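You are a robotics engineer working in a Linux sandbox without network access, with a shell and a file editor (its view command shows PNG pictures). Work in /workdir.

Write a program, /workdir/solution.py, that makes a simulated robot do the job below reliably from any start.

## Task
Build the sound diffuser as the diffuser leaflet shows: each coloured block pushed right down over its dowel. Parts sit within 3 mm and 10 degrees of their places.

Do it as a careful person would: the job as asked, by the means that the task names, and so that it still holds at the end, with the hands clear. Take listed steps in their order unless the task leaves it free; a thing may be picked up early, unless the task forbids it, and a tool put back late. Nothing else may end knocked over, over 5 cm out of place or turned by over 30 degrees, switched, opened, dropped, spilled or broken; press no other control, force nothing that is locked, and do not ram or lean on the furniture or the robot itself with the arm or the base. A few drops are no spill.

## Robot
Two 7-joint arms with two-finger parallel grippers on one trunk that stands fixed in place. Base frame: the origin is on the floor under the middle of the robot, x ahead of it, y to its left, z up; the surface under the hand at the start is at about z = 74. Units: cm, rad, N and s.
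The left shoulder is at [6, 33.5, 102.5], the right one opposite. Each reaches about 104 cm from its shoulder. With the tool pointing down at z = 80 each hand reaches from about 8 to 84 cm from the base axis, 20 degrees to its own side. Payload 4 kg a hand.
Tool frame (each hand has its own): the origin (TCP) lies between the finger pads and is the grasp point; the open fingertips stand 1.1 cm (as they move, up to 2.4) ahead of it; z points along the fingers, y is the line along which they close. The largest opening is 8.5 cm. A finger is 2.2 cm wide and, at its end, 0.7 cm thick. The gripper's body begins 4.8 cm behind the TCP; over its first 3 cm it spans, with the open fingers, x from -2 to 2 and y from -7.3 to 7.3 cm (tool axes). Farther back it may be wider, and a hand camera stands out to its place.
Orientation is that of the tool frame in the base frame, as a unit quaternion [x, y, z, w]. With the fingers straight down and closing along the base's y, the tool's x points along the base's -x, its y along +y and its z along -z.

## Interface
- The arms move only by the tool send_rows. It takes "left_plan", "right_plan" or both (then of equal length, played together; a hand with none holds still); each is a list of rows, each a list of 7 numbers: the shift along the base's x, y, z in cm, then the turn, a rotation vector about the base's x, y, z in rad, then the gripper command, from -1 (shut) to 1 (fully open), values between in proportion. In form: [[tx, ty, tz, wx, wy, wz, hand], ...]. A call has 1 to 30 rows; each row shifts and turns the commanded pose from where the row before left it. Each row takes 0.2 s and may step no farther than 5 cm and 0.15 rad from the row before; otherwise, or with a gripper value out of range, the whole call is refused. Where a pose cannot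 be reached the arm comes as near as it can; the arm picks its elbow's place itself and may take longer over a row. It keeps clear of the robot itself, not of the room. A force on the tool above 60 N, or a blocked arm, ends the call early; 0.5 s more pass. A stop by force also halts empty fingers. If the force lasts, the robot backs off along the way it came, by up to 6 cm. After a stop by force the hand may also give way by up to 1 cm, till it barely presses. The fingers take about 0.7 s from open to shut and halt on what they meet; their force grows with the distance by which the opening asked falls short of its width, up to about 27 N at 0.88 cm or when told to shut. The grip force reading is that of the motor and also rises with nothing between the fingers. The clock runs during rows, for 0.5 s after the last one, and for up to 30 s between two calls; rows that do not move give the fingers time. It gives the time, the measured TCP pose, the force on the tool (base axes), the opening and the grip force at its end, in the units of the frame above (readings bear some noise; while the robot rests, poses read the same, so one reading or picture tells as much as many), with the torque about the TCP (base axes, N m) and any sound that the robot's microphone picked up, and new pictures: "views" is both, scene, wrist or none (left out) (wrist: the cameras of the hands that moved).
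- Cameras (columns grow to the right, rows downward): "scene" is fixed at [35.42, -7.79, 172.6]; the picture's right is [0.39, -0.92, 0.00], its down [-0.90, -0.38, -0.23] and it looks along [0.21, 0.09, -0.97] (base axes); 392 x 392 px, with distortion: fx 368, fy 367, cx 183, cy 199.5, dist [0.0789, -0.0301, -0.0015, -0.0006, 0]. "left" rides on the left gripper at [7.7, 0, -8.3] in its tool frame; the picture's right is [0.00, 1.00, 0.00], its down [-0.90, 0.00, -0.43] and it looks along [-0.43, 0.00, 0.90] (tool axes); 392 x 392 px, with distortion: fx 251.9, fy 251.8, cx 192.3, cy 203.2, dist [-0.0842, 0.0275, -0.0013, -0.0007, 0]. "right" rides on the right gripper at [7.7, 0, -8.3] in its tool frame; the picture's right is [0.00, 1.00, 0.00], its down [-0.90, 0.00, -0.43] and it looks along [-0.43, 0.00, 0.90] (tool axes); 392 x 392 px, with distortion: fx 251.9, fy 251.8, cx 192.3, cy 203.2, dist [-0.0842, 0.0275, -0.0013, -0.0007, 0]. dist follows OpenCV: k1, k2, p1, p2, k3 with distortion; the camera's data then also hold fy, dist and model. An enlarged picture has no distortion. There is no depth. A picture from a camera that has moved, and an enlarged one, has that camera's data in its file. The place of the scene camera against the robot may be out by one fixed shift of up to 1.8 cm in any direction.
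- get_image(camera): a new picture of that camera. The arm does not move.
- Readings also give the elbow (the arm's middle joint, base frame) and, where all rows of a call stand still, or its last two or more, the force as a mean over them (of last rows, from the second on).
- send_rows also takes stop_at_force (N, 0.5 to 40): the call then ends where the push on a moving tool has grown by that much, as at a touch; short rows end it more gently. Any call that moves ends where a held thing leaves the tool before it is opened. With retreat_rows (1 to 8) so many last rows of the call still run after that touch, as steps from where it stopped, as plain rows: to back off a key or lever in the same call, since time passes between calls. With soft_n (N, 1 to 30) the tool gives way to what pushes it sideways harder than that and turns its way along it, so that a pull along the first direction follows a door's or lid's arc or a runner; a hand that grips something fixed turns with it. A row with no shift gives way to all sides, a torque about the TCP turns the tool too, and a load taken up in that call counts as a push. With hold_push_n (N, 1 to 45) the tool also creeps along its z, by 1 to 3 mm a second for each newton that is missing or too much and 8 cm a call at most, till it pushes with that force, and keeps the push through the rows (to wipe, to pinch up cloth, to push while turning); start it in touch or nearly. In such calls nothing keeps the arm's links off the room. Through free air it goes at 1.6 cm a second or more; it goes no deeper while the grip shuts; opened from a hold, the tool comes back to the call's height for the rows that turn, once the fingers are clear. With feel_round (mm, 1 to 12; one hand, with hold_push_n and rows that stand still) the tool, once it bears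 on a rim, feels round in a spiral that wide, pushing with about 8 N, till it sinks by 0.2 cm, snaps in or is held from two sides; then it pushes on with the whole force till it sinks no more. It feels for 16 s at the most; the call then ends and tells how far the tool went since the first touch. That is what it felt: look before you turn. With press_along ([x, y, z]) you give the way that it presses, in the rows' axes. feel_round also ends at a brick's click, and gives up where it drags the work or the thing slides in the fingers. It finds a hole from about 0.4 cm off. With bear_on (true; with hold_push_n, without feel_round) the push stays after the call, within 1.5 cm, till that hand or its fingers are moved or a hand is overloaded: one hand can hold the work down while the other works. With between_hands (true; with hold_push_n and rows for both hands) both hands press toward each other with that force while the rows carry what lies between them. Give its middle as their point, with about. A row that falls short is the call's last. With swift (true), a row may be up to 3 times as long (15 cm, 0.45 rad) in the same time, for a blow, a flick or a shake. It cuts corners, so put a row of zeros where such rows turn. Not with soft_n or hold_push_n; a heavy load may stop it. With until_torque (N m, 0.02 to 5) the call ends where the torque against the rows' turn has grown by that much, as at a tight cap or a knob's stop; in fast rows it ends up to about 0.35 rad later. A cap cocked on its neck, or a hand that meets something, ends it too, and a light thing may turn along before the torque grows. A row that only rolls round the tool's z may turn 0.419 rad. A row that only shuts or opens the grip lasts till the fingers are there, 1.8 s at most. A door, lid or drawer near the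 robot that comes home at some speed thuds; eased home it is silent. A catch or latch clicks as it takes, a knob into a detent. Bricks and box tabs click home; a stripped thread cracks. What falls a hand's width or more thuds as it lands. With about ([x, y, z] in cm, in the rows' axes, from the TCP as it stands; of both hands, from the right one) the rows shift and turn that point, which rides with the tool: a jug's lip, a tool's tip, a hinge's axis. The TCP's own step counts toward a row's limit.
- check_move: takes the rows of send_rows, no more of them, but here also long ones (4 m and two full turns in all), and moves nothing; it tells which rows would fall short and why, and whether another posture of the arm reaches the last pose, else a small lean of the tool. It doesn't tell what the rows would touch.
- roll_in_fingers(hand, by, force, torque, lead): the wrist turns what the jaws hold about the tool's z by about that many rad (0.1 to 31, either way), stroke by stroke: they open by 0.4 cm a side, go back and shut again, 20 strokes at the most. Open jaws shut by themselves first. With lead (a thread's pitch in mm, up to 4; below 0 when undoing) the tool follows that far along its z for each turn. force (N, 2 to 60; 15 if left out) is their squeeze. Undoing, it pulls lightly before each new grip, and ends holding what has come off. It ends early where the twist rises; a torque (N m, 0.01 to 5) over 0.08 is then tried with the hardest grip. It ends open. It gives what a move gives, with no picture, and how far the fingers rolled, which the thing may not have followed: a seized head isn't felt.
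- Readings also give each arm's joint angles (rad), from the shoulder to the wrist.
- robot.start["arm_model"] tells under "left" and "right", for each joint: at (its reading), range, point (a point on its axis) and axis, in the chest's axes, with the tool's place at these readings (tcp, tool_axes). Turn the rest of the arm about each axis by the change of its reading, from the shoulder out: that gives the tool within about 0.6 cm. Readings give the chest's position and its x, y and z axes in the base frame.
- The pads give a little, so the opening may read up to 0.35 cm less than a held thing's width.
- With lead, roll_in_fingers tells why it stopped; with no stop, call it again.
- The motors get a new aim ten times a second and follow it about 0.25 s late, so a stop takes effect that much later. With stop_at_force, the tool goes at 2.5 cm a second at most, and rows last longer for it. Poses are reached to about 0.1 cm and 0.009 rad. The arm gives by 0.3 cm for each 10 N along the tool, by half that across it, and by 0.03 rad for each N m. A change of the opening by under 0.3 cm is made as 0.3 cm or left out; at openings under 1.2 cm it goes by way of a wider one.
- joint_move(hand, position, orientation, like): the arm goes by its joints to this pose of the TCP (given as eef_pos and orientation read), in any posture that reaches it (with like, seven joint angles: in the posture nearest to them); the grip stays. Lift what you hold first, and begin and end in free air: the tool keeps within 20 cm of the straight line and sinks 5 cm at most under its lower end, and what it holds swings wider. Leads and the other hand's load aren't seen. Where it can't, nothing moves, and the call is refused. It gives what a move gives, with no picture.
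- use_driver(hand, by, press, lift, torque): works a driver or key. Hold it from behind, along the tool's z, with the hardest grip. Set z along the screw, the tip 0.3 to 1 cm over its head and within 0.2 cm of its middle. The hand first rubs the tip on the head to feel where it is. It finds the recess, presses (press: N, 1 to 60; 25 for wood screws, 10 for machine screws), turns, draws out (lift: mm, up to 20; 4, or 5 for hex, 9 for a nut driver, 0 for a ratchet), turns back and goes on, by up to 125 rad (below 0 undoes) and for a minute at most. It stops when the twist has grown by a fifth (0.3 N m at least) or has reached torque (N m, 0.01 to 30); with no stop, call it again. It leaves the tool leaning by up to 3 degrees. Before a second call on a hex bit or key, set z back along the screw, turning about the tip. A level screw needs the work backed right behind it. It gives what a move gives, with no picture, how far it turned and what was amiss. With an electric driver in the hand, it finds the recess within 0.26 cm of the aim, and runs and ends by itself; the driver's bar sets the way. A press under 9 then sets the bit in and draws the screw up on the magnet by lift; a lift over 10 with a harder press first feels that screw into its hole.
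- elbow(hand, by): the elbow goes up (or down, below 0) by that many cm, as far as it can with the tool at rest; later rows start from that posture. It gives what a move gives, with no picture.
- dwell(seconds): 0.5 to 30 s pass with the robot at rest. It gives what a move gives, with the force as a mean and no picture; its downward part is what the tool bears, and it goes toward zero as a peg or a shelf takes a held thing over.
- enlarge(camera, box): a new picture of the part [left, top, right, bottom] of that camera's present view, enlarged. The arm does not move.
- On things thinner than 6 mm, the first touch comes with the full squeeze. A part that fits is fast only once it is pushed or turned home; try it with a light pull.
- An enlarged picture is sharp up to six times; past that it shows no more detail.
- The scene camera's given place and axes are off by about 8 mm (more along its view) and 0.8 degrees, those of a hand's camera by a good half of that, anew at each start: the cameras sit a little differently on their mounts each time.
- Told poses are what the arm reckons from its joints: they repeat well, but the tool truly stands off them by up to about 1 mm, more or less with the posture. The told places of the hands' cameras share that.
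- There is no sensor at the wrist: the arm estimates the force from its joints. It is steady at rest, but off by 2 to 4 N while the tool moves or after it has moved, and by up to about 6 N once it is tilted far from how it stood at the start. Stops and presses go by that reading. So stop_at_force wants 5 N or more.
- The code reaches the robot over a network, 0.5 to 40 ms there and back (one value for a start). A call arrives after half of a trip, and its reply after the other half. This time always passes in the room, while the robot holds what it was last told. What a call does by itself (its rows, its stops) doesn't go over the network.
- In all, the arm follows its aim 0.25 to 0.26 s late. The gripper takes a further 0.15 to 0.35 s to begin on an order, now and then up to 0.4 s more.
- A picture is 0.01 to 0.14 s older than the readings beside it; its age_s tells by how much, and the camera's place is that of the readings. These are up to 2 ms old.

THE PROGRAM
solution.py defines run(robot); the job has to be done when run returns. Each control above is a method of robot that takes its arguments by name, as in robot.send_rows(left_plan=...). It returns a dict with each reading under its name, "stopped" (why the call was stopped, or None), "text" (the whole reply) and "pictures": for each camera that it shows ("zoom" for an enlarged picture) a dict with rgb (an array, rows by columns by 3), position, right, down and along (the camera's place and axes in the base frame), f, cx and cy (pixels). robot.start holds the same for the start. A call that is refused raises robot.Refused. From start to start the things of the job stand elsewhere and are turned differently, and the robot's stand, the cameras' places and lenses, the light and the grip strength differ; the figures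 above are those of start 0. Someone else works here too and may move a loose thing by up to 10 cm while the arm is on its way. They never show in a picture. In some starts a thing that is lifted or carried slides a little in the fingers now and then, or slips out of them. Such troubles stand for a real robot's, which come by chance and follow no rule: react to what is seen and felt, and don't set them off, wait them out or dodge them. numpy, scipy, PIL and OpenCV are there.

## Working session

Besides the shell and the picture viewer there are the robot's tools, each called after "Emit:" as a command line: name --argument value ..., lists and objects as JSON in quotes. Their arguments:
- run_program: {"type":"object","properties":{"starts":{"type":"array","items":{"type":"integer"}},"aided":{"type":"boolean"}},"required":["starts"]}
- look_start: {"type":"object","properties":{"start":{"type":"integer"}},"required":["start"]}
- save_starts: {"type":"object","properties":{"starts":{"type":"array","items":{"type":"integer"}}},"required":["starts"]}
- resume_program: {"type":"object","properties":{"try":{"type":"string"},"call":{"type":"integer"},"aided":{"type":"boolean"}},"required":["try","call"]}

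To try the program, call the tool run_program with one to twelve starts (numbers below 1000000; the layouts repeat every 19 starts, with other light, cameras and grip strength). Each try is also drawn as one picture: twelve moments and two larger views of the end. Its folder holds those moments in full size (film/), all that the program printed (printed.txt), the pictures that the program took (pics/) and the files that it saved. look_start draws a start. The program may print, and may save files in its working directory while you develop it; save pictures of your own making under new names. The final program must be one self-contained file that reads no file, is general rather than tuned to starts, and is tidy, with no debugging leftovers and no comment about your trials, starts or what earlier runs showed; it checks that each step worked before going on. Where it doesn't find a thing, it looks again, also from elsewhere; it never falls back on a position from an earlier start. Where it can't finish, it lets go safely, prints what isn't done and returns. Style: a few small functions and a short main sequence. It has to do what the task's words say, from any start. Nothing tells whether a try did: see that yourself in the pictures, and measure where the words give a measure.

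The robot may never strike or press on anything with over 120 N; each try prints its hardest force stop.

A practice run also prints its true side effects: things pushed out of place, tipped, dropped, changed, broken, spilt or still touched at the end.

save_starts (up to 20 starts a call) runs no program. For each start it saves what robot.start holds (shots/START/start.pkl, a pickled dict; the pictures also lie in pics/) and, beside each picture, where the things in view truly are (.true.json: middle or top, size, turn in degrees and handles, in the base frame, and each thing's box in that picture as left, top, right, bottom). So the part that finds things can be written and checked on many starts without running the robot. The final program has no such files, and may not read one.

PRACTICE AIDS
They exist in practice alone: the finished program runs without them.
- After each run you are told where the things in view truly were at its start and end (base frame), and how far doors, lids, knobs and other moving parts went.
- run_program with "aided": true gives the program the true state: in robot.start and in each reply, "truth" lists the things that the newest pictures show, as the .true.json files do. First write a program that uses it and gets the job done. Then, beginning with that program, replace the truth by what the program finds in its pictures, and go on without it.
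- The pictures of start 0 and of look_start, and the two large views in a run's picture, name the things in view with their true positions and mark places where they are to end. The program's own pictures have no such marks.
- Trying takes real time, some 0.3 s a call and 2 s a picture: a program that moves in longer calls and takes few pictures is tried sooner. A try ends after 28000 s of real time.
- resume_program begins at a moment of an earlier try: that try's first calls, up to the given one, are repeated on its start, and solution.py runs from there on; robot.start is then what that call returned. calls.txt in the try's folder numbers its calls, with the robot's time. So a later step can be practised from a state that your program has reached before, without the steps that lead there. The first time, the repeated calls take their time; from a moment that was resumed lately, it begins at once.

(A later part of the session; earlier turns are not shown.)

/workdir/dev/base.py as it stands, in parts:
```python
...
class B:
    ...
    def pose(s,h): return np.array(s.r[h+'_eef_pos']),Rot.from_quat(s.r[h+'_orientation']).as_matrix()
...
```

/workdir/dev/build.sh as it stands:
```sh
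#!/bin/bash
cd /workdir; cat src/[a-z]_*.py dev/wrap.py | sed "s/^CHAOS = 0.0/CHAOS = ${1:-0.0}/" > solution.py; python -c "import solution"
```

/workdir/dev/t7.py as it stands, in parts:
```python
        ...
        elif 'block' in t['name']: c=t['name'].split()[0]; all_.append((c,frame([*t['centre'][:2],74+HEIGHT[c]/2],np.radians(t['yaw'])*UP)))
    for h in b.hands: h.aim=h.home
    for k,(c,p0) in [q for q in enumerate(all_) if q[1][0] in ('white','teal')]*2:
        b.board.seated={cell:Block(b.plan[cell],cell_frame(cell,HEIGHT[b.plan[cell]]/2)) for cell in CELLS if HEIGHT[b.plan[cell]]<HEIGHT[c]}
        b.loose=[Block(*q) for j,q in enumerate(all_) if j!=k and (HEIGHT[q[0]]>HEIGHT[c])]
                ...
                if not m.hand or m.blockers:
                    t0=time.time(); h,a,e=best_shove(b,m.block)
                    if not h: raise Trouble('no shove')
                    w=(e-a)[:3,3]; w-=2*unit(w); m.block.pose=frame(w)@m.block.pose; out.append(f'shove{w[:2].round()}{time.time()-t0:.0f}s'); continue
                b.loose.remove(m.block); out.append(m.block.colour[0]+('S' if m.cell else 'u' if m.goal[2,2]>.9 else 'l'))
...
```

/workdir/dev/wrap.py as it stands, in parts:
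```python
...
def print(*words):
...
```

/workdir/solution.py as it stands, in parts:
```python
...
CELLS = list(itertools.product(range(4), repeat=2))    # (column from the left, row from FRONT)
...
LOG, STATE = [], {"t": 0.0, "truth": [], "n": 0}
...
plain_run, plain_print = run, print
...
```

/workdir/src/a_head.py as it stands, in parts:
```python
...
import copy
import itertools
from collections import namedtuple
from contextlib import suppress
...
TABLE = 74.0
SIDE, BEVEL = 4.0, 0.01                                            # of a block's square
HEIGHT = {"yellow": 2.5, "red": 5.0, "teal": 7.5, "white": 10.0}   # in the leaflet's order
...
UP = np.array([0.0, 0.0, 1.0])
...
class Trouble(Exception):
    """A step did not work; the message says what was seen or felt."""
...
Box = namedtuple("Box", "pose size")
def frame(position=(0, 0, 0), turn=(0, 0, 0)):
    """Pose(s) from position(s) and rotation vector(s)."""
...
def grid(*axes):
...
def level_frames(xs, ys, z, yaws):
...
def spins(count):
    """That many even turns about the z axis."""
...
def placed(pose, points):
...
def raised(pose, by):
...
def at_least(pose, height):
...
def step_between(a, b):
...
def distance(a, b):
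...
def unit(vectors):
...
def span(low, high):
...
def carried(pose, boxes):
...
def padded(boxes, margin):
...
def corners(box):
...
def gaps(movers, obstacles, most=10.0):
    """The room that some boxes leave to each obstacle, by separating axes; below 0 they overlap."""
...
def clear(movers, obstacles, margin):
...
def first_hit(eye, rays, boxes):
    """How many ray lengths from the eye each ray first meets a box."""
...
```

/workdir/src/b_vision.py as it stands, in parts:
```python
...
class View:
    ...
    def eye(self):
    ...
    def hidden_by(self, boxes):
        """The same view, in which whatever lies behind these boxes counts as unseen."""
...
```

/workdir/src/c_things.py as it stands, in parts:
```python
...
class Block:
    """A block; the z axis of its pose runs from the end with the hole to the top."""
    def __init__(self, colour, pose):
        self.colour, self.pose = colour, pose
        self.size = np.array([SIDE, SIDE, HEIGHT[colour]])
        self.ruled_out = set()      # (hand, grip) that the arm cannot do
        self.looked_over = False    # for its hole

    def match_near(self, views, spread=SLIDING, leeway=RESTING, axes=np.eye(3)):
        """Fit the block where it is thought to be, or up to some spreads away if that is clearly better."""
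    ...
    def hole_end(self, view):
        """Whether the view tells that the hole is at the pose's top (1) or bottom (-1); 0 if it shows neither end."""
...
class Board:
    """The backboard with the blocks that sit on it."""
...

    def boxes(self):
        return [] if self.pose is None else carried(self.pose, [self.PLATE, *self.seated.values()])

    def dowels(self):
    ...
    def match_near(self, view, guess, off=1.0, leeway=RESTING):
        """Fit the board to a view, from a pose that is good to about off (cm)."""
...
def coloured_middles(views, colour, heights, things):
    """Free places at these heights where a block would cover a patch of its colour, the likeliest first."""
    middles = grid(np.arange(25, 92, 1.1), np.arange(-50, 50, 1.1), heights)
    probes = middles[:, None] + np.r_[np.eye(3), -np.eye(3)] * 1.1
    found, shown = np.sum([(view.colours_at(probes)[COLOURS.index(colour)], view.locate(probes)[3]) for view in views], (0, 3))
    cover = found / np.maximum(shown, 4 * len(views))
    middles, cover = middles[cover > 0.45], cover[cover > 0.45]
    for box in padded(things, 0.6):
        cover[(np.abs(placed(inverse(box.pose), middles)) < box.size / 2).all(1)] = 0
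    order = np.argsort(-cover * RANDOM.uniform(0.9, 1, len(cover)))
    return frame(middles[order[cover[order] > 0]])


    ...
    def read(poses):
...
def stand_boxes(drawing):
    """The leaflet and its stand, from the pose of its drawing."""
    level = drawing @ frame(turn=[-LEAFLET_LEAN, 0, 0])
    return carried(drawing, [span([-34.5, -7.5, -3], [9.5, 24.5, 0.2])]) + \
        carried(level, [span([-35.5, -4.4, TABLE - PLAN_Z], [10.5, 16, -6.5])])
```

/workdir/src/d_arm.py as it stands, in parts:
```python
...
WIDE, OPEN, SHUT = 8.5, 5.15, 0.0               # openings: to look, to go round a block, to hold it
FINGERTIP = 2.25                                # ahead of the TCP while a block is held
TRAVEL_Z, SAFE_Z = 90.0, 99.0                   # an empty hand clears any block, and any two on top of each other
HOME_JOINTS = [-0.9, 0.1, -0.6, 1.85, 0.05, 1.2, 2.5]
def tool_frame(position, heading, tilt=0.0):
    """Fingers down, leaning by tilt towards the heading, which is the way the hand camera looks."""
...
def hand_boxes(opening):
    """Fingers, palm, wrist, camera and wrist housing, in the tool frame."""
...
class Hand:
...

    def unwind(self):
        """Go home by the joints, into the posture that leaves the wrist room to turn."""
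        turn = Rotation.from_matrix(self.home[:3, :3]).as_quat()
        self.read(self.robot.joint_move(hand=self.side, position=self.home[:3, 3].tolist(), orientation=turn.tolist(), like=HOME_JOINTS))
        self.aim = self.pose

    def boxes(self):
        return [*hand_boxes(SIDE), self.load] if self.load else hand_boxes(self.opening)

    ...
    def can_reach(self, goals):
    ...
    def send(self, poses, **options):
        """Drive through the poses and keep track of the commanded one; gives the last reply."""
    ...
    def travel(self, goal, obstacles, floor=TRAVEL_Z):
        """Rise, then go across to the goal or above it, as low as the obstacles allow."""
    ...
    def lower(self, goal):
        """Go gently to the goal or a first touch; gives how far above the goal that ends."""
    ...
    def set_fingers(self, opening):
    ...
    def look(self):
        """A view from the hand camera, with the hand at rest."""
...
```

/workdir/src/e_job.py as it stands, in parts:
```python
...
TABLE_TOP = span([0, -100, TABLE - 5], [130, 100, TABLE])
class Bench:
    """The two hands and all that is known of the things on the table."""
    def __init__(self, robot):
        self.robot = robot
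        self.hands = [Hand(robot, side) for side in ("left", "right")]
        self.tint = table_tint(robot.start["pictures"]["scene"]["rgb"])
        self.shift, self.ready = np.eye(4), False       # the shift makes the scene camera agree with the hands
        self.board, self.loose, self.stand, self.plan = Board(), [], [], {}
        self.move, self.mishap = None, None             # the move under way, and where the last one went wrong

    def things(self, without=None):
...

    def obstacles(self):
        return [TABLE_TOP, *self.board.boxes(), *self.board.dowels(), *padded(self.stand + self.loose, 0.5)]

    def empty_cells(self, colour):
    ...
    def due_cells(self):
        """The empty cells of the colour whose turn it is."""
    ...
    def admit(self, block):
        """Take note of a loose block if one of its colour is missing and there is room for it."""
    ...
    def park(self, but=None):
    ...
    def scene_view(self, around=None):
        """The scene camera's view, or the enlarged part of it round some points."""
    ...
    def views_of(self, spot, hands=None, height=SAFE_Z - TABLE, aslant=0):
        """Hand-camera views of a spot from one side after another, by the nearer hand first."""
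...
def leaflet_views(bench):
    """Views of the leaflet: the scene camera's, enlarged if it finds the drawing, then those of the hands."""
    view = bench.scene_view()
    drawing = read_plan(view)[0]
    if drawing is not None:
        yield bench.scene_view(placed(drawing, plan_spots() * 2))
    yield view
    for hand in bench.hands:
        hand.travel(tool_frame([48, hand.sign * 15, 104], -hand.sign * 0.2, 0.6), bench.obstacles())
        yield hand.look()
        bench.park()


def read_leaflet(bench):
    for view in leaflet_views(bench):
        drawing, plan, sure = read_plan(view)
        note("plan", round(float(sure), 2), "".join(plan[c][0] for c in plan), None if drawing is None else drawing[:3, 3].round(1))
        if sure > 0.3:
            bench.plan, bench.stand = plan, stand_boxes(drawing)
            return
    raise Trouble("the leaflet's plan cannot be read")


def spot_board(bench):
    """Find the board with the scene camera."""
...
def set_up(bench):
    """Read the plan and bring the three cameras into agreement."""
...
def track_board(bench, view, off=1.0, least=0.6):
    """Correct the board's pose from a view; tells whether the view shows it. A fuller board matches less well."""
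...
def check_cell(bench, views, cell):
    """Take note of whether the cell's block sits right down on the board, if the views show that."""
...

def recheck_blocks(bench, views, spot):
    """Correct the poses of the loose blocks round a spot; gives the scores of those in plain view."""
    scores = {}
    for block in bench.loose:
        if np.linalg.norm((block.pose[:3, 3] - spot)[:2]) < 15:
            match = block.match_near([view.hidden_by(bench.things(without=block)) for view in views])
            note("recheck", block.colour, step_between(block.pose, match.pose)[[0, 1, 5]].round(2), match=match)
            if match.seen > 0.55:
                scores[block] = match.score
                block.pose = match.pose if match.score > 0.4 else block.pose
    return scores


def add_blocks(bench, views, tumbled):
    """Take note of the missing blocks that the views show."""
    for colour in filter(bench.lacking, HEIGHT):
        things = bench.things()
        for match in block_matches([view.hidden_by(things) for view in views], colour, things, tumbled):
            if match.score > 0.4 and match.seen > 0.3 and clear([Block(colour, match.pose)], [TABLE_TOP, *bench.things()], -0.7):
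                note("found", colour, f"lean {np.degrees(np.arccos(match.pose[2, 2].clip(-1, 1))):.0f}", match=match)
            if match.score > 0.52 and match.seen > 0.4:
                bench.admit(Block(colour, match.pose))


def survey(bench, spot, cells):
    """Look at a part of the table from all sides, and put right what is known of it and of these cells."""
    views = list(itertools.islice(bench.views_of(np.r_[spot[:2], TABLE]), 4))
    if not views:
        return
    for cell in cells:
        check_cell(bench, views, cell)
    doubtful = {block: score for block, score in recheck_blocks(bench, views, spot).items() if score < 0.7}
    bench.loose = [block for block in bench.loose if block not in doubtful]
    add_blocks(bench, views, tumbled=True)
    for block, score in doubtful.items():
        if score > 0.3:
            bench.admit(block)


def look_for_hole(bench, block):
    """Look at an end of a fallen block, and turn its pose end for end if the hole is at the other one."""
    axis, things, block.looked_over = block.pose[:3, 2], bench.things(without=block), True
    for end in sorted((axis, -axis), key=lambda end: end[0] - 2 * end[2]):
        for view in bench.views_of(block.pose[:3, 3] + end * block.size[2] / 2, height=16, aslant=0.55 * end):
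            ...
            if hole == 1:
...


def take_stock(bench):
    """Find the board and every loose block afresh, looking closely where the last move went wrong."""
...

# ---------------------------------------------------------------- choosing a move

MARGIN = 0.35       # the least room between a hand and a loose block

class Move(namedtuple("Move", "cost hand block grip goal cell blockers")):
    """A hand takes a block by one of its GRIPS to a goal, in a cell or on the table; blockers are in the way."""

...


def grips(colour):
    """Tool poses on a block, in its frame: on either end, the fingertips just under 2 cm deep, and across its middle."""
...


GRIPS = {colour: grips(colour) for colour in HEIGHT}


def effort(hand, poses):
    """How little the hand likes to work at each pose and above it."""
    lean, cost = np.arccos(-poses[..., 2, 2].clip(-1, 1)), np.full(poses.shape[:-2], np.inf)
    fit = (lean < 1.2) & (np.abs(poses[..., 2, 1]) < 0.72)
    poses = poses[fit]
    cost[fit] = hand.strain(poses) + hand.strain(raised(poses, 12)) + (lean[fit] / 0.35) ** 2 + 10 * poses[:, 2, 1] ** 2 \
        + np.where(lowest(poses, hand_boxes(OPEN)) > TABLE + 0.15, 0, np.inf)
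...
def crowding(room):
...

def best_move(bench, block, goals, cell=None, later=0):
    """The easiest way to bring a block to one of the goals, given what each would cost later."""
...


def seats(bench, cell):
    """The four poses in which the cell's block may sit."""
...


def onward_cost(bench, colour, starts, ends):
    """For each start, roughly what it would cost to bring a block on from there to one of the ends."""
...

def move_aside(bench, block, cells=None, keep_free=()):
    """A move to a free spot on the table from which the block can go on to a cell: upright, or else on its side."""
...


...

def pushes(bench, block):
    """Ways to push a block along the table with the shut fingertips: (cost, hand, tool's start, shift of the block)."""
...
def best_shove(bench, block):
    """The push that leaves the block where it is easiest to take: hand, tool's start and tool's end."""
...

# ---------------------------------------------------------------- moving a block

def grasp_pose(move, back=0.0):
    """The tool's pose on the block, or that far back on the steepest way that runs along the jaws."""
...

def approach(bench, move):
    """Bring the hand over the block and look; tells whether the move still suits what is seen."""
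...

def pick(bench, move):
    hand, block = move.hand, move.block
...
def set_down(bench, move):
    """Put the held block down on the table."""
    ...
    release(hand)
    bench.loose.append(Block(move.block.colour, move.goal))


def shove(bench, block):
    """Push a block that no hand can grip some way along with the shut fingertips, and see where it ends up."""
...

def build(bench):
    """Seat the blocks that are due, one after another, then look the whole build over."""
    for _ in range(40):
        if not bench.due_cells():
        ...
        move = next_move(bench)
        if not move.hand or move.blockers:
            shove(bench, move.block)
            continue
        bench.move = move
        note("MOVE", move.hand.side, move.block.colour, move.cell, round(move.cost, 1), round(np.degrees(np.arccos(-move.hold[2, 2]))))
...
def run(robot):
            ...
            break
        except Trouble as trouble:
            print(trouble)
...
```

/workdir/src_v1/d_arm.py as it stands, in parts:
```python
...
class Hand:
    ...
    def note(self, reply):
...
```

View /tmp/a.png

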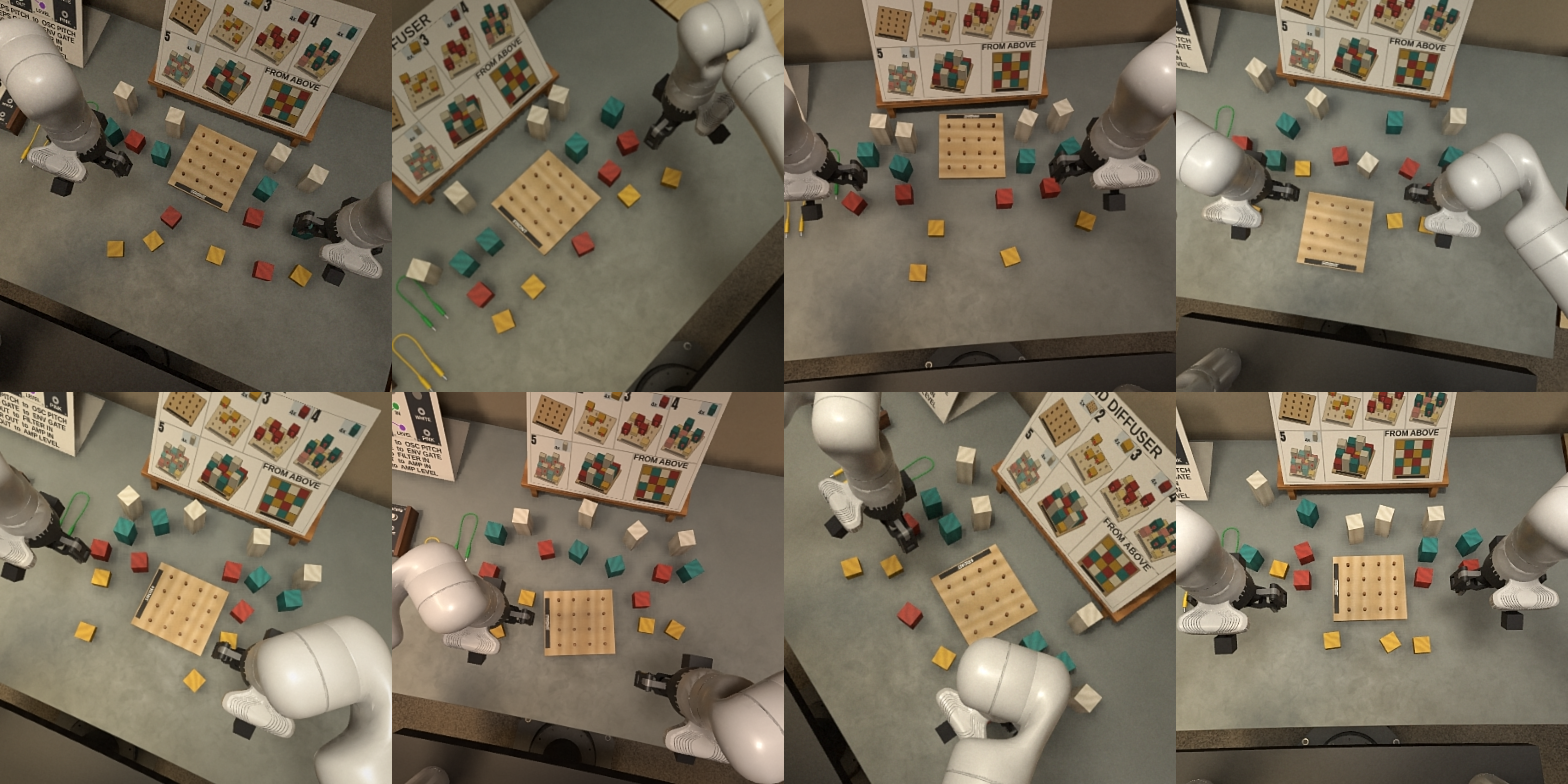

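```bash
cd /workdir; cp -r src src_v2; python - <<'E'
def sub(s,a,b):
    assert s.count(a)==1,(s.count(a),a); return s.replace(a,b)
def cut(s,a,b,new):
    i=s.index(a); j=s.index(b,i); return s[:i]+new+s[j:]
s=open('src/c_things.py').read()
s=sub(s,'''        self.ruled_out = set()      # (hand, grip) that the arm cannot do
        self.looked_over = False    # for its hole
''','''        self.ruled_out = []         # (hand, hold) that the arm cannot do
        self.surveyed = False       # seen from all sides
        self.looked_over = False    # for its hole

    @property
    def fallen(self):
        return abs(self.pose[2, 2]) < 0.9
''')
s=sub(s,"np.arange(-50, 50, 1.1)","np.arange(-58, 58, 1.1)")
s=sub(s,'''"""The leaflet and its stand, from the pose of its drawing."""''','''"""All that lies behind the leaflet's plane, and the foot of its stand, from the pose of its drawing."""''')
s=sub(s,"span([-34.5, -7.5, -3], [9.5, 24.5, 0.2])","span([-100, -17, -25], [70, 24.5, 0.2])")
open('src/c_things.py','w').write(s)

s=open('src/d_arm.py').read()
s=cut(s,"    def unwind(self):","    def boxes(self):",'''    def unwind(self):
        """Go home by the joints, if the arm can, into the posture that leaves the wrist room to turn."""
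        position, turn = self.home[:3, 3].tolist(), Rotation.from_matrix(self.home[:3, :3]).as_quat().tolist()
        with suppress(self.robot.Refused):
            self.read(self.robot.joint_move(hand=self.side, position=position, orientation=turn, like=HOME_JOINTS))
            self.aim = self.pose

''')
open('src/d_arm.py','w').write(s)

s=open('src/e_job.py').read()
s=sub(s,'''        self.move, self.mishap = None, None             # the move under way, and where the last one went wrong
''','''        self.extent = []                                # the least and most y of the area that the parts take up
        self.move, self.mishap = None, None             # the move under way, and where the last one went wrong
        self.bad_grasps = []                            # tool poses with which moves went wrong
''')
s=sub(s,'''    def obstacles(self):
        return [TABLE_TOP, *self.board.boxes(), *self.board.dowels(), *padded(self.stand + self.loose, 0.5)]
''','''    def fixtures(self):
        return [*padded(self.stand, 0.5), *self.board.boxes(), *self.board.dowels()]

    def obstacles(self):
        return [TABLE_TOP, *self.fixtures(), *padded(self.loose, 0.5)]

    def flanks(self, block):
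        """Room for the low things that may stand on either side of the parts and of this block."""
        ys = np.r_[self.extent, corners(*padded([block], 2.5))[:, 1]]
        return [span([0, y, TABLE], [130, far, TABLE + 7.5]) for y, far in ((ys.min(), -200), (ys.max(), 200))]
''')
s=sub(s,'''    for hand in bench.hands:
        with suppress(bench.robot.Refused):
            hand.unwind()
''','''    for hand in bench.hands:
        hand.unwind()
''')
s=cut(s,"def recheck_blocks","def add_blocks",'''def blocks_near(bench, spot):
    return [block for block in bench.loose if np.linalg.norm(block.pose[:2, 3] - spot[:2]) < 15]


def recheck_blocks(bench, views, spot):
    """Correct the poses of the loose blocks round a spot; gives the scores of those in plain view."""
    scores = {}
    for block in blocks_near(bench, spot):
        match = block.match_near([view.hidden_by(bench.things(without=block)) for view in views])
        note("recheck", block.colour, step_between(block.pose, match.pose)[[0, 1, 5]].round(2), match=match)
        if match.seen > 0.55:
            scores[block] = match.score
            block.pose = match.pose if match.score > 0.4 else block.pose
    return scores


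''')
s=cut(s,"def survey","def look_for_hole",'''def survey(bench, spot, cells=()):
    """Look at a part of the table from all sides, and put right what is known of it and of these cells."""
    views = list(itertools.islice(bench.views_of(np.r_[spot[:2], TABLE]), 4))
    if views:
        for cell in cells:
            check_cell(bench, views, cell)
        doubtful = {block: score for block, score in recheck_blocks(bench, views, spot).items() if score < 0.8}
        bench.loose = [block for block in bench.loose if block not in doubtful]
        add_blocks(bench, views, tumbled=True)
        for block, score in doubtful.items():
            if score > 0.3:
                bench.admit(block)
    for block in blocks_near(bench, spot):
        block.surveyed = True


''')
s=cut(s,"    bench.park()\n    add_blocks(bench, [bench.scene_view()], tumbled=False)","# ---------------------------------------------------------------- choosing",'''    bench.park()
    for hand in bench.hands:
        hand.unwind()
    add_blocks(bench, [bench.scene_view()], tumbled=False)
    if bench.mishap is not None:
        survey(bench, bench.mishap, bench.due_cells())
    for spot in [bench.board.pose[:3, 3], *grid([45, 70], [0, -28, 28])]:
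        if any(map(bench.lacking, HEIGHT)):
            survey(bench, spot, bench.due_cells())
    ys = [thing.pose[1, 3] for thing in bench.loose + bench.board.boxes()]
    bench.extent = bench.extent or [min(ys) - 12, max(ys) + 12]


''')
s=cut(s,"class Move(","def grips",'''# A hand takes a block to a goal, in a cell or on the table; the hold is the tool's pose in the
# block's frame, and the blockers are loose blocks in the way.
Move = namedtuple("Move", "cost hand block hold goal cell blockers")


''')
s=sub(s,'''GRIPS = {colour: grips(colour) for colour in HEIGHT}
''','''GRIPS = {colour: grips(colour) for colour in HEIGHT}


def tight_grips(block):
    """More grips, off the middle or shallower, for a block that is hard to get at."""
    holds = (GRIPS[block.colour][:, None] @ frame(grid([-1.1, 0, 1.1], [0], [-0.7, 0]))).reshape(-1, 4, 4)
    tips = placed(holds, FINGERTIP * UP[None])[:, 0]
    return holds[(np.abs(tips) < block.size / 2 - 0.7).all(1)]
''')
s=cut(s,"def best_move","def seats",'''def best_move(bench, block, holds, goals, cell=None, later=0):
    """The easiest way to bring a block by one of the holds to one of the goals, given what each would cost later."""
    body, fixed = hand_boxes(OPEN), bench.fixtures() + bench.flanks(block)
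    others = [other for other in bench.loose if other is not block]
    picks, places = block.pose @ holds, goals[:, None] @ holds
    costs = np.array([effort(hand, picks) + effort(hand, places) + distance(picks, places) / 30 + np.c_[later]
                      + 0.5 * (distance(hand.aim, hand.home) < 2) for hand in bench.hands])
    for side, hand in enumerate(bench.hands):
        for hold in (hold for by, hold in block.ruled_out if by is hand):
            costs[side, :, (holds == hold).all((1, 2))] = np.inf
    for bad in bench.bad_grasps:
        costs += 25 * ((distance(picks, bad) < 4) & (np.linalg.norm((picks - bad)[:, :3, :3], axis=(1, 2)) < 0.55))
    for grip in np.flatnonzero(np.isfinite(costs).any((0, 1))):
        taking = carried(picks[grip], body)
        costs[..., grip] += crowding(gaps(taking, others)) if clear(taking, fixed + [block], 0.15) else np.inf
    best = Move(200, None, block, None, None, cell, [])
    for side, goal, grip in zip(*np.unravel_index(np.argsort(costs, axis=None)[:1000], costs.shape)):
        if costs[side, goal, grip] < best.cost and clear(carried(places[goal, grip], body), fixed, 0.15):
            room = gaps([*carried(places[goal, grip], body), Block(block.colour, goals[goal])], others)
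            cost = costs[side, goal, grip] + crowding(room)
            if cost < best.cost:
                blocked = np.minimum(room, gaps(carried(picks[grip], body), others)) < MARGIN
                best = Move(cost, bench.hands[side], block, holds[grip], goals[goal], cell, list(itertools.compress(others, blocked)))
    return best


''')
s=cut(s,"def move_aside","def pushes",'''def move_aside(bench, block, holds, cells=None, keep_free=()):
    """A move to a free spot on the table from which the block can go on to a cell: upright, or else on its side."""
    spots = level_frames(np.arange(34, 63, 4.0), np.arange(-24, 25, 4.0), TABLE, [0])
    things = [*bench.things(), *keep_free, *padded(carried(bench.board.pose, [Board.PLATE]), 3)]
    room = gaps(things, [Box(spot, np.array([0, 0, 20])) for spot in spots])
    spots = spots[np.argsort(np.abs(spots[:, 1, 3]) / 10 - room)[:16]]
    spots = (spots[:, None] @ spins(12)).reshape(-1, 4, 4)
    upright = raised(spots, block.size[2] / 2)
    ends = np.concatenate([seats(bench, cell) for cell in cells or bench.empty_cells(block.colour)])
    move = best_move(bench, block, holds, upright, later=onward_cost(bench, block.colour, upright, ends))
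    if not move.hand:
        lying = (raised(spots, SIDE / 2)[:, None] @ frame(turn=[0, np.pi / 2, 0]) @ spins(4)).reshape(-1, 4, 4)
        move = best_move(bench, block, holds, lying, later=onward_cost(bench, block.colour, lying, upright))
    return move


def next_move(bench):
    """The move that comes next. Blocks are matched to cells so that all stay within reach."""
    cells = bench.due_cells()
    colour = bench.plan[cells[0]]
    blocks = [block for block in bench.loose if block.colour == colour]
    if not blocks:
        raise Trouble(f"no loose {colour} block is found")
    moves = [[best_move(bench, block, GRIPS[colour], seats(bench, cell), cell) for cell in cells] for block in blocks]
    pairs = zip(*linear_sum_assignment([[move.cost for move in row] for row in moves]))
    move = min((moves[i][j] for i, j in pairs), key=lambda move: move.cost)
    for holds in (GRIPS[colour], tight_grips(move.block)):
        if not move.hand:
            move = move_aside(bench, move.block, holds, [move.cell] if move.cell else None)
    for _ in range(3):
        if move.blockers:
            swept = [box for pose in (move.block.pose, move.goal) for box in carried(pose @ move.hold, hand_boxes(OPEN))]
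            move = min((move_aside(bench, block, GRIPS[block.colour], keep_free=swept) for block in move.blockers),
                       key=lambda move: move.cost)
    return move


''')
s=cut(s,"def pushes","# ---------------------------------------------------------------- moving a block",'''def free_paths(block, obstacles):
    """Ways for a block to slide, of one or two straight legs, the shortest first; each is a row of shifts."""
    ways = (frame(turn=np.arctan2(*block.pose[1::-1, 2]) * UP) @ spins(16))[:, :3, 0]
    room = np.minimum(gaps([block], obstacles), 0.3) - 0.4

    def longer(path):
        for way, length in itertools.product(ways, (4, 9, 15)):
            steps = path[-1] + np.outer(np.linspace(0.25, 1, 4), length * way)
            if (gaps([Block(block.colour, pose) for pose in frame(steps) @ block.pose], obstacles) > room).all():
                yield np.r_[path, steps]

    paths = list(longer(np.zeros((1, 3))))
    paths += [bent for path in paths for bent in longer(path)]
    return sorted(paths, key=lambda path: np.linalg.norm(np.diff(path, axis=0), axis=1).sum())


def plan_drag(bench, block):
    """A hand, and its poses, that drag a block by the shut fingertips on its top to where it can be gripped."""
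    obstacles = bench.fixtures() + [other for other in bench.loose if other is not block]
    above = block.pose[:3, 3] + 10 * UP
    top = above - (first_hit(above, -UP, [block]) - 0.5) * UP
    leans = frame(top, np.radians(grid([0, -20, 20], [0, -15, -30, -45], [0])))
    tools = (leans[:, None] @ spins(12) @ tool_frame(FINGERTIP * UP, 0)).reshape(-1, 4, 4)

    @functools.cache
    def can_grip(*shift):
        trial, moved = copy.copy(bench), Block(block.colour, frame(shift) @ block.pose)
        trial.loose = [moved if other is block else other for other in bench.loose]
        move = move_aside(trial, moved, GRIPS[block.colour])
        return move.hand and not move.blockers

    tools = tools[[clear(carried(tool, hand_boxes(SHUT)), obstacles, 0.3) for tool in tools]]
    for path in free_paths(block, obstacles) if len(tools) else ():
        poses = tools[:, None] @ np.eye(4)
        poses = frame(path) @ poses
        costs = np.array([effort(hand, poses).mean(1) for hand in bench.hands])
        if np.isfinite(costs).any() and can_grip(*np.fix(path[-1] / 2) * 2):
            for side, tool in zip(*np.unravel_index(np.argsort(costs, axis=None)[:np.isfinite(costs).sum()], costs.shape)):
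                if all(clear(carried(pose, hand_boxes(SHUT)), obstacles, 0.3) for pose in poses[tool]):
                    return bench.hands[side], poses[tool]
    raise Trouble(f"no hand can get at the {block.colour} block")


''')
s=s.replace('''        poses = tools[:, None] @ np.eye(4)
        poses = frame(path) @ poses
''','''        poses = frame(path) @ tools[:, None]
''')
s=cut(s,"def approach","def pick",'''def look_closer(bench, block):
    """Make sure how a block lies, then where its hole is; tells whether either was still to do."""
    if not block.surveyed:
        survey(bench, block.pose[:3, 3])
    elif block.fallen and not block.looked_over:
        look_for_hole(bench, block)
    else:
        return False
    return True


def approach(bench, move):
    """Bring the hand over the block and look; tells whether the move still suits what is seen."""
    hand, block = move.hand, move.block
    bench.park(but=hand)
    place = move.goal @ move.hold
    if not hand.can_reach([grasp_pose(move, 6), grasp_pose(move), raised(place, 12), place]):
        block.ruled_out.append((hand, move.hold))
        return False
    hand.opening = OPEN
    hand.travel(grasp_pose(move, 6), bench.obstacles())
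    view = hand.look()
    score = recheck_blocks(bench, [view], block.pose[:3, 3]).get(block, 1)
    if score < 0.3:
        raise Trouble(f"the {block.colour} block is not where it was")
    if score < 0.7 and look_closer(bench, block):
        return False
    if not block.looked_over and block.hole_end(view) == 1:
        look_for_hole(bench, block)
        return False
    others = [other for other in bench.loose if other is not block]
    return clear(carried(grasp_pose(move), hand.boxes()), others, MARGIN - 0.1)


''')
s=sub(s,'''    bench.loose.append(Block(move.block.colour, move.goal))
''','''    move.block.pose, move.block.ruled_out = move.goal, []
    bench.loose.append(move.block)
''')
s=cut(s,"def shove","def build",'''def drag(bench, block):
    """Drag a block that no hand can grip into the open, and see where it ends up."""
    hand, poses = plan_drag(bench, block)
    note("DRAG", hand.side, block.colour, poses[[0, 4, -1], :3, 3].round(1).tolist(), round(np.degrees(np.arccos(-poses[0][2, 2]))))
    bench.park(but=hand)
    hand.opening = SHUT
    hand.travel(raised(poses[0], 2), bench.obstacles())
    hand.move(raised(poses[0], 2))
    if hand.lower(raised(poses[0], -1.5)) > 0.3:
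        hand.send(raised(poses, (hand.pose - poses[0])[2, 3] - 0.3), stop_at_force=20)
    hand.move(at_least(hand.aim, SAFE_Z))
    bench.mishap = poses[-1, :3, 3]
    take_stock(bench)


def abandon_move(bench):
    """Put down what the hand holds, on a free spot if possible, and lift the hand clear."""
    move, hand = bench.move, bench.move.hand
    bench.move, bench.mishap = None, hand.pose[:3, 3]
    with suppress(Trouble):
        hand.send([hand.aim] * 3)
        if hand.load:
            hand.move(at_least(hand.aim, SAFE_Z))
            if not track_board(bench, hand.look().hidden_by(carried(hand.pose, [hand.load])), 2.0):
                spot_board(bench)
            single = copy.copy(bench)
            single.hands = [hand]
            aside = move_aside(single, move.block, move.hold[None])
            if aside.hand:
                set_down(bench, aside)
    with suppress(Trouble):
        if hand.load:
            hand.lower(raised(hand.aim, -30))
    hand.set_fingers(OPEN)
    with suppress(Trouble):
        hand.move(at_least(hand.aim, SAFE_Z))
    bench.bad_grasps.append(grasp_pose(move))


''')
s=sub(s,'''        if not move.hand or move.blockers:
            shove(bench, move.block)
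            continue
''','''        if (move.block.fallen or not move.hand) and look_closer(bench, move.block):
            continue
        if not move.hand or move.blockers:
            drag(bench, move.block)
            continue
''')
s=s.replace("for _ in range(40):","for _ in range(50):")
open('src/e_job.py','w').write(s)
s=open('src/a_head.py').read()
s=sub(s,"import itertools\n","import functools\nimport itertools\n")
open('src/a_head.py','w').write(s)

t=open('dev/t7.py').read()
t=t.replace("h,a,e=best_shove(b,m.block)","h,P=plan_drag(b,m.block)").replace("w=(e-a)[:3,3]; w-=2*unit(w);","w=(P[-1]-P[0])[:3,3];")
t=t.replace("    for h in b.hands: h.aim=h.home\n","    for h in b.hands: h.aim=h.home\n    ys=[q[1][1,3] for q in all_]; b.extent=[min(ys)-12,max(ys)+12]\n")
open('dev/t7.py','w').write(t)
E
python --version; (timeout 560 python dev/t7.py 0 1 2 3 4 5 6 7 8 > /tmp/o1 2>&1 &  timeout 560 python dev/t7.py 9 10 11 12 13 14 15 16 17 18 > /tmp/o2 2>&1; wait); cat /tmp/o1 /tmp/o2 | sed 's/ reach.*//'
```

```text
Python 3.13.15
1 teal [75.  6.] axis [-0.1  1. ] None ['shove[-4.  1.]0s', 'tS']
1 white [94. 29.] axis [-1.  -0.1] no hand can get at the white block []
1 white [70. -1.] axis [ 0.6 -0.8] None ['shove[3. 3.]0s', 'wl', 'wS']
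3 white [81.  3.] axis [-0.3 -1. ] None ['shove[-5. 12.]1s', 'wS']
3 white [ 81. -26.] axis [ 0.1 -1. ] None ['shove[-7.  1.]1s', 'wl', 'wS']
7 white [74. 15.] axis [-0.1 -1. ] None ['shove[-2.  3.]0s', 'wl', 'wS']
teal (array([1, 2, 3, 4]), array([25, 45,  1,  1]))
white (array([ 1,  2,  3, 99]), array([21, 29,  3,  1]))
9 white [76. 37.] axis [-0.1  1. ] None ['shove[-3.  3.]0s', 'wS']
11 teal [76. -3.] axis [-0.1 -1. ] None ['shove[-8. 13.]2s', 'tS']
14 white [ 80. -23.] axis [ 0.1 -1. ] None ['shove[-7.  2.]2s', 'wS']
16 teal [ 76. -15.] axis [ 0.3 -0.9] None ['shove[-5. -1.]1s', 'wu', 'tS']
17 white [77. 19.] axis [0.3 0.9] None ['shove[-1.  7.]1s', 'wl', 'wS']
17 white [ 74. -15.] axis [-0.3  1. ] None ['shove[-4.  0.]0s', 'wl', 'wS']
teal (array([1, 2, 3]), array([27, 49,  4]))
white (array([1, 2, 3]), array([26, 32,  2]))
```

```bash
cd /workdir; python - <<'E'
def sub(s,a,b):
    assert s.count(a)==1,(s.count(a),a); return s.replace(a,b)
s=open('src/e_job.py').read()
s=sub(s,'''def drag(bench, block):
    """Drag a block that no hand can grip into the open, and see where it ends up."""
    hand, poses = plan_drag(bench, block)
    note("DRAG", hand.side, block.colour, poses''','''def drag(bench, hand, poses):
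    """Drag a block that no hand can grip into the open, and see where it ends up."""
    note("DRAG", hand.side, poses''')
s=sub(s,"drag(bench, move.block)\n            continue","drag(bench, *plan_drag(bench, move.block))\n            continue")
s=sub(s,"move.block.pose, move.block.ruled_out = move.goal, []","move.block.pose, move.block.ruled_out, move.block.surveyed = move.goal, [], False")
s=sub(s,"cells or bench.empty_cells(block.colour)]","cells or bench.empty_cells(block.colour) or CELLS]")
s=sub(s,"except Trouble as trouble:","except (Trouble, robot.Refused) as trouble:")
open('src/e_job.py','w').write(s)
E
cat > dev/exp_drag.py <<'E'


def plain_run(robot):
    global take_stock
    bench = Bench(robot); set_up(bench); take_stock(bench)
    block = min((b for b in bench.loose if b.colour == "white"), key=lambda b: b.pose[0, 3])
    lying = (level_frames([37], [0], TABLE + 2, np.arange(12) * np.pi / 6)[:, None] @ frame(turn=[0, np.pi / 2, 0]) @ spins(4)).reshape(-1, 4, 4)
    bench.move = move = best_move(bench, block, GRIPS["white"], lying)
    approach(bench, move); pick(bench, move); set_down(bench, move)
    def truth():
        bench.park(); bench.scene_view()
        return [t for t in STATE["truth"] if t["name"].startswith("white") and t["tilt"] > 45][0]
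    take_stock = lambda b: None
    for tilt, heading, a, b in ((0, 0, (0, 9), (-4, 0)), (30, 0, (0, -9), (4, 0)), (45, -0.5, (-3, 3), (0, 6)), (20, -1.57, (0, -9), (3, 0))):
        t = truth(); block.pose = frame(t["centre"] - block.pose[:3, 3]) @ block.pose
        tool = frame(block.pose[:3, 3] + 2.5 * UP, [0, -np.radians(tilt), 0]) @ tool_frame(FINGERTIP * UP, heading)
        a, b = np.r_[a, 0], np.r_[b, 0]; f = np.linspace(0.25, 1, 4)
        drag(bench, bench.hands[0], frame(np.r_[[[0, 0, 0]], np.outer(f, a), a + np.outer(f, b)]) @ tool)
        u = truth()
        plain_print(tilt, "asked", a + b, "got", np.subtract(u["centre"], t["centre"]).round(1), t["yaw"], u["yaw"], [(r[2].get("left_force"), r[2]["stopped"] and r[2]["stopped"][:30]) for r in LOG[-8:] if r[1].get("stop_at_force")])
E
dev/build.sh; cat dev/exp_drag.py >> solution.py
```

```text
(no output)
```

Emit:
run_program --starts '[5]' --aided true

```text
start 5: the program ran to its end; ended at 86 s after 56 calls; force stops 0; side effects: none; picture: runs/012_start5/film.png
truly, at the start (base frame, cm): diffuser backboard middle [72.7, -2.7, 75.3], turned 87.0 degrees; yellow block middle [38.5, 13.2, 75.2], turned -97.0 degrees; yellow block middle [49.5, 8.2, 75.2], turned -4.0 degrees; yellow block middle [40.8, -9.9, 75.2], turned -75.0 degrees; yellow block middle [48.7, -30.2, 75.2], turned 154.0 degrees; red block middle [57.4, 28.8, 76.5], turned -128.0 degrees; red block middle [58.8, 16.0, 76.5], turned -89.0 degrees; red block middle [55.9, -9.8, 76.5], turned -91.0 degrees; red block middle [58.0, -22.1, 76.5], turned -87.0 degrees; teal block middle [70.2, 25.0, 77.7], turned -94.0 degrees; teal block middle [65.7, 16.4, 77.7], turned -116.0 degrees; teal block middle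 [65.4, -16.4, 77.7], turned -96.0 degrees; teal block middle [67.4, -27.8, 77.7], turned -65.0 degrees; white block middle [76.8, 21.1, 79.0], turned 171.0 degrees; white block middle [73.9, 14.6, 79.0], turned -101.0 degrees; white block middle [75.1, -17.3, 79.0], turned -121.0 degrees
truly, at the end (base frame, cm): diffuser backboard middle [72.7, -2.7, 75.3], turned 87.0 degrees; yellow block middle [38.5, 13.2, 75.2], turned -97.0 degrees; yellow block middle [49.5, 8.2, 75.2], turned -4.0 degrees; yellow block middle [40.8, -9.9, 75.2], turned -75.0 degrees; yellow block middle [48.7, -30.2, 75.2], turned 154.0 degrees; red block middle [57.4, 28.8, 76.5], turned -128.0 degrees; red block middle [58.8, 16.0, 76.5], turned -89.0 degrees; red block middle [55.9, -9.8, 76.5], turned -91.0 degrees; red block middle [58.0, -22.1, 76.5], turned -87.0 degrees; teal block middle [70.2, 25.0, 77.7], turned -94.0 degrees; teal block middle [65.7, 16.4, 77.7], turned -116.0 degrees; teal block middle [65.4, -16.4, 77.7], turned -96.0 degrees; teal block middle [67.4, -27.8, 77.7], turned -65.0 degrees; white block middle [76.8, 21.1, 79.0], turned 171.0 degrees; white block middle [39.3, 0.9, 76.2], turned -68.0 degrees; white block middle [75.1, -17.3, 79.0], turned -121.0 degrees
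86s    ~~~~~~~~~^^^^^^^^^^^^^^
  File "solution.py", line 1479, in plain_run
    approach(bench, move); pick(bench, move); set_down(bench, move)
                                              ~~~~~~~~^^^^^^^^^^^^^
  File "solution.py", line 1297, in set_down
    if push_down(hand, raised(move.goal, -0.2)) > 0.7:
       ~~~~~~~~~^^^^^^^^^^^^^^^^^^^^^^^^^^^^^^^
  File "solution.py", line 1240, in push_down
    return hand.lower(raised(hand.aim, height - 0.5 - hand.aim[2, 3])) - 0.5
           ~~~~~~~~~~^^^^^^^^^^^^^^^^^^^^^^^^^^^^^^^^^^^^^^^^^^^^^^^^^
  File "solution.py", line 731, in lower
    self.send(self.between(self.aim, goal, 0.3), stop_at_force=6)
    ~~~~~~~~~^^^^^^^^^^^^^^^^^^^^^^^^^^^^^^^^^^^^^^^^^^^^^^^^^^^^
  File "solution.py", line 699, in send
    raise Trouble(f"the {lost.colour} block slipped out of the fingers")
<run_path>.Trouble: the white block slipped out of the fingers

done 86.0 cpu 13 calls 57
```

```bash
cd /workdir; tail -22 runs/012_start5/notes.txt | grep -v "^  *[A-Z~a-z]" | cut -c1-170 | tail -6; python - <<'E'
import pickle,numpy as np,cv2
L=pickle.load(open(f'runs/012_start5/log.pkl','rb'))
for i in range(51,len(L)):
    n,args,r=L[i]
    k=[k for k in args if k.endswith('_plan')][0]
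    print(i,n,len(args[k]),np.array(args[k]).sum(0).round(2)[:6],r.get('left_eef_pos'),r.get('left_orientation'),r.get('left_force'),r['left_opening'],r['left_grasp_force'],(r.get('stopped') or '')[:70],[(t['centre'],t['tilt']) for t in r.get('truth',[]) if t['tilt']>3])
ims=[L[i][2]['pictures']['left']['rgb'] for i in range(40,len(L)) if L[i][2].get('pictures',{}).get('left')]
cv2.imwrite('/tmp/a.png',np.hstack(ims[-2:])[...,::-1])
E
```

```text
  47   67.9 hole white 1 0.005 0.45
  54   82.5 load [ 0.077  0.099 -0.01  -0.     0.006  0.001] s0.83 v0.89 at [36.98  0.12 92.84] -116.7 | w [-0.12  0.02  0.04] tilt90
  56   86.0    STOP stopped in row 11 (left hand): the held thing left the tool; the commanded pose is now the measured one
  56   86.0 !!!!    ~~~~~~~~~^^^^^^^^^^^^^^
<run_path>.Trouble: the white block slipped out of the fingers

51 send_rows 5 [0. 0. 0. 0. 0. 0.] [72.58, 14.93, 84.45] [0.092, 0.919, -0.037, 0.383] [1.5, -0.3, 1.9] 3.99 35.3  []
52 send_rows 4 [0.  0.  9.6 0.  0.  0. ] [72.54, 15.02, 94.06] [0.091, 0.92, -0.037, 0.38] [1.3, -2.8, 0.8] 3.99 35.5  []
53 send_rows 23 [-30.83 -12.22  -0.    -0.25   1.52   0.72] [41.75, 2.77, 94.16] [-0.24, 0.892, -0.101, -0.369] [-0.1, 0.5, 0.3] 3.99 34.9  [([37.1, 0.0, 92.8], 90)]
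54 send_rows 1 [0. 0. 0. 0. 0. 0.] [41.78, 2.8, 94.13] [-0.24, 0.892, -0.101, -0.369] [-0.2, 0.3, 0.1] 3.99 35.6  [([37.1, 0.1, 92.8], 90)]
55 send_rows 1 [ 0.07 -0.08  0.    0.   -0.   -0.  ] [41.87, 2.68, 94.13] [-0.242, 0.893, -0.097, -0.367] [0.0, -0.2, -0.5] 3.99 34.9  [([37.2, 0.0, 92.7], 90)]
56 send_rows 30 [ 0.    0.   -8.88  0.   -0.   -0.  ] [41.82, 2.73, 90.83] [-0.241, 0.893, -0.097, -0.368] [0.5, -0.9, 0.9] 2.92 0.0 stopped in row 11 (left hand): the held thing left the tool; the comma [([39.3, 0.9, 76.2], 92)]
```

View /tmp/a.png

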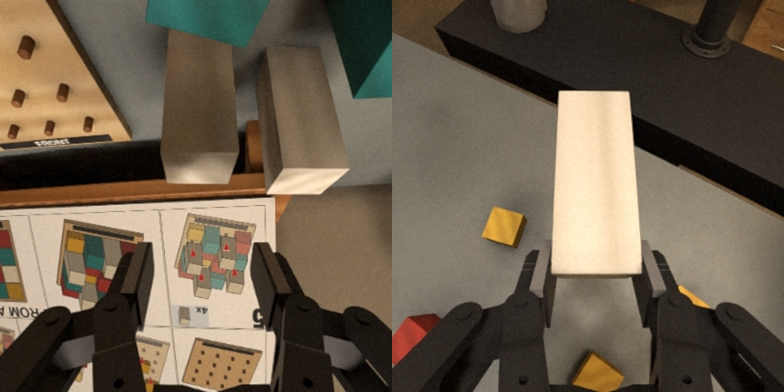

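Emit:
run_program --starts '[13]' --aided true

```text
start 13: the program ran to its end; ended at 284 s after 135 calls; force stops 0; side effects: none; picture: runs/013_start13/film.png
truly, at the start (base frame, cm): diffuser backboard middle [61.2, -3.1, 75.3], turned -90.0 degrees; yellow block middle [45.0, 16.3, 75.2], turned -101.0 degrees; yellow block middle [53.4, 15.7, 75.2], turned -70.0 degrees; yellow block middle [43.6, -4.2, 75.2], turned -67.0 degrees; yellow block middle [55.7, -33.1, 75.2], turned 16.0 degrees; red block middle [58.1, 27.1, 76.5], turned -107.0 degrees; red block middle [66.7, 16.0, 76.5], turned -42.0 degrees; red block middle [61.6, -16.9, 76.5], turned -87.0 degrees; red block middle [49.3, -23.1, 76.5], turned 148.0 degrees; teal block middle [67.7, 23.2, 77.7], turned -71.0 degrees; teal block middle [76.4, 5.1, 77.7], turned -71.0 degrees; teal block middle [68.4, -18.2, 77.7], turned -82.0 degrees; teal block middle [69.2, -26.3, 77.7], turned -67.0 degrees; white block middle [74.7, 23.4, 79.0], turned 157.0 degrees; white block middle [76.7, 15.5, 79.0], turned -99.0 degrees; white block middle [75.7, -8.7, 79.0], turned -104.0 degrees
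truly, at the end (base frame, cm): diffuser backboard middle [61.2, -3.1, 75.3], turned -90.0 degrees; yellow block middle [45.0, 16.3, 75.2], turned -101.0 degrees; yellow block middle [53.4, 15.7, 75.2], turned -70.0 degrees; yellow block middle [43.6, -4.2, 75.2], turned -67.0 degrees; yellow block middle [55.7, -33.1, 75.2], turned 16.0 degrees; red block middle [58.1, 27.1, 76.5], turned -107.0 degrees; red block middle [66.7, 16.0, 76.5], turned -42.0 degrees; red block middle [61.6, -16.9, 76.5], turned -87.0 degrees; red block middle [49.3, -23.1, 76.5], turned 148.0 degrees; teal block middle [67.7, 23.2, 77.7], turned -71.0 degrees; teal block middle [76.4, 5.1, 77.7], turned -71.0 degrees; teal block middle [68.4, -18.2, 77.7], turned -82.0 degrees; teal block middle [69.2, -26.3, 77.7], turned -67.0 degrees; white block middle [74.7, 23.4, 79.0], turned 157.0 degrees; white block middle [76.7, 15.5, 79.0], turned -99.0 degrees; white block middle [75.7, -8.7, 79.0], turned -104.0 degrees
284s Traceback (most recent call last):
  File "solution.py", line 1464, in run
    plain_run(Proxy(robot))
    ~~~~~~~~~^^^^^^^^^^^^^^
  File "solution.py", line 1479, in plain_run
    approach(bench, move); pick(bench, move); set_down(bench, move)
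                           ~~~~^^^^^^^^^^^^^
  File "solution.py", line 1207, in pick
    hand.move(at_least(grasp_pose(move, 3), hand.aim[2, 3]))
    ~~~~~~~~~^^^^^^^^^^^^^^^^^^^^^^^^^^^^^^^^^^^^^^^^^^^^^^^
  File "solution.py", line 717, in move
    raise Trouble(f"the {self.side} hand did not get where it should: {reply['stopped']}")
<run_path>.Trouble: the left hand did not get where it should: None

done 283.9 cpu 125 calls 136
```

```bash
cd /workdir; grep -v "recheck\| cell " runs/013_start13/notes.txt | awk '$2>50' | grep -v "^  *[A-Z~a-z]" | cut -c1-190 | head -50
```

```text
  40   51.8 board [-0.11 -0.08 -0.  ] s0.88 v1.00 at [61.13 -3.31 75.19] -90.3 | d [-0.07 -0.21 -0.11] tilt0
  44   60.7 found yellow lean 0 s0.87 v1.00 at [53.43 15.63 75.25] 20.3 | y [ 0.03 -0.07  0.05] tilt0
  44   60.7 found yellow lean 0 s0.78 v1.00 at [ 55.65 -33.41  75.25] 16.4 | y [-0.05 -0.31  0.05] tilt0
  44   60.7 found yellow lean 0 s0.78 v1.00 at [43.58 -4.34 75.25] 23.9 | y [-0.02 -0.14  0.05] tilt0
  44   60.7 found yellow lean 0 s0.75 v1.00 at [45.03 16.26 75.25] 79.5 | y [ 0.03 -0.04  0.05] tilt0
  44   60.7 found red lean 0 s0.85 v1.00 at [ 49.3 -23.3  76.5] 57.4 | r [-0.  -0.2 -0. ] tilt0
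  44   60.7 found red lean 0 s0.83 v1.00 at [58.18 26.98 76.5 ] 71.7 | r [ 0.08 -0.12 -0.  ] tilt0
  44   60.7 found red lean 0 s0.83 v1.00 at [66.79 15.95 76.5 ] 45.9 | r [ 0.09 -0.05 -0.  ] tilt0
  44   60.7 found red lean 0 s0.78 v1.00 at [ 61.69 -17.13  76.5 ] 91.9 | r [ 0.09 -0.23 -0.  ] tilt0
  44   60.7 found teal lean 0 s0.90 v1.00 at [67.76 23.11 77.75] 20.4 | t [ 0.06 -0.09  0.05] tilt0
  44   60.7 found teal lean 0 s0.88 v1.00 at [ 69.22 -26.63  77.75] 24.9 | t [ 0.02 -0.33  0.05] tilt0
  44   60.7 found teal lean 0 s0.86 v0.97 at [ 68.46 -18.47  77.75] 97.1 | t [ 0.06 -0.27  0.05] tilt0
  44   60.7 found white lean 0 s0.83 v0.96 at [75.76 -8.94 79.  ] 75.6 | w [ 0.06 -0.24  0.  ] tilt0
  44   60.7 found white lean 0 s0.71 v0.86 at [74.81 23.28 79.  ] 66.8 | w [ 0.11 -0.12  0.  ] tilt0
  44   60.7 found white lean 0 s0.42 v0.81 at [ 73.71 -19.09  79.  ] 64.0 | t [ 5.31 -0.89  1.3 ] tilt0
  56   76.0 found teal lean 46 s0.54 v0.66 at [76.63  4.88 78.01] 17.7 | t [ 0.23 -0.22  0.31] tilt0
 107  198.2 found teal lean 0 s0.41 v0.97 at [75.71  4.92 77.75] 19.2 | t [-0.69 -0.18  0.05] tilt0
 133  268.5 found white lean 90 s0.43 v0.59 at [76.12 12.59 81.9 ] 78.8 | w [-0.58 -2.91  2.9 ] tilt0
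 134  268.5    CHECK left hand would fall short: row 1, 2, 3, 4 (row 1: joint 4, 6 at its end (1 is at the shoulder); short by 0.6 cm and 0.157 rad; another posture of the arm reaches the la
 135  283.9 !!!! Traceback (most recent call last):
<run_path>.Trouble: the left hand did not get where it should: None
```

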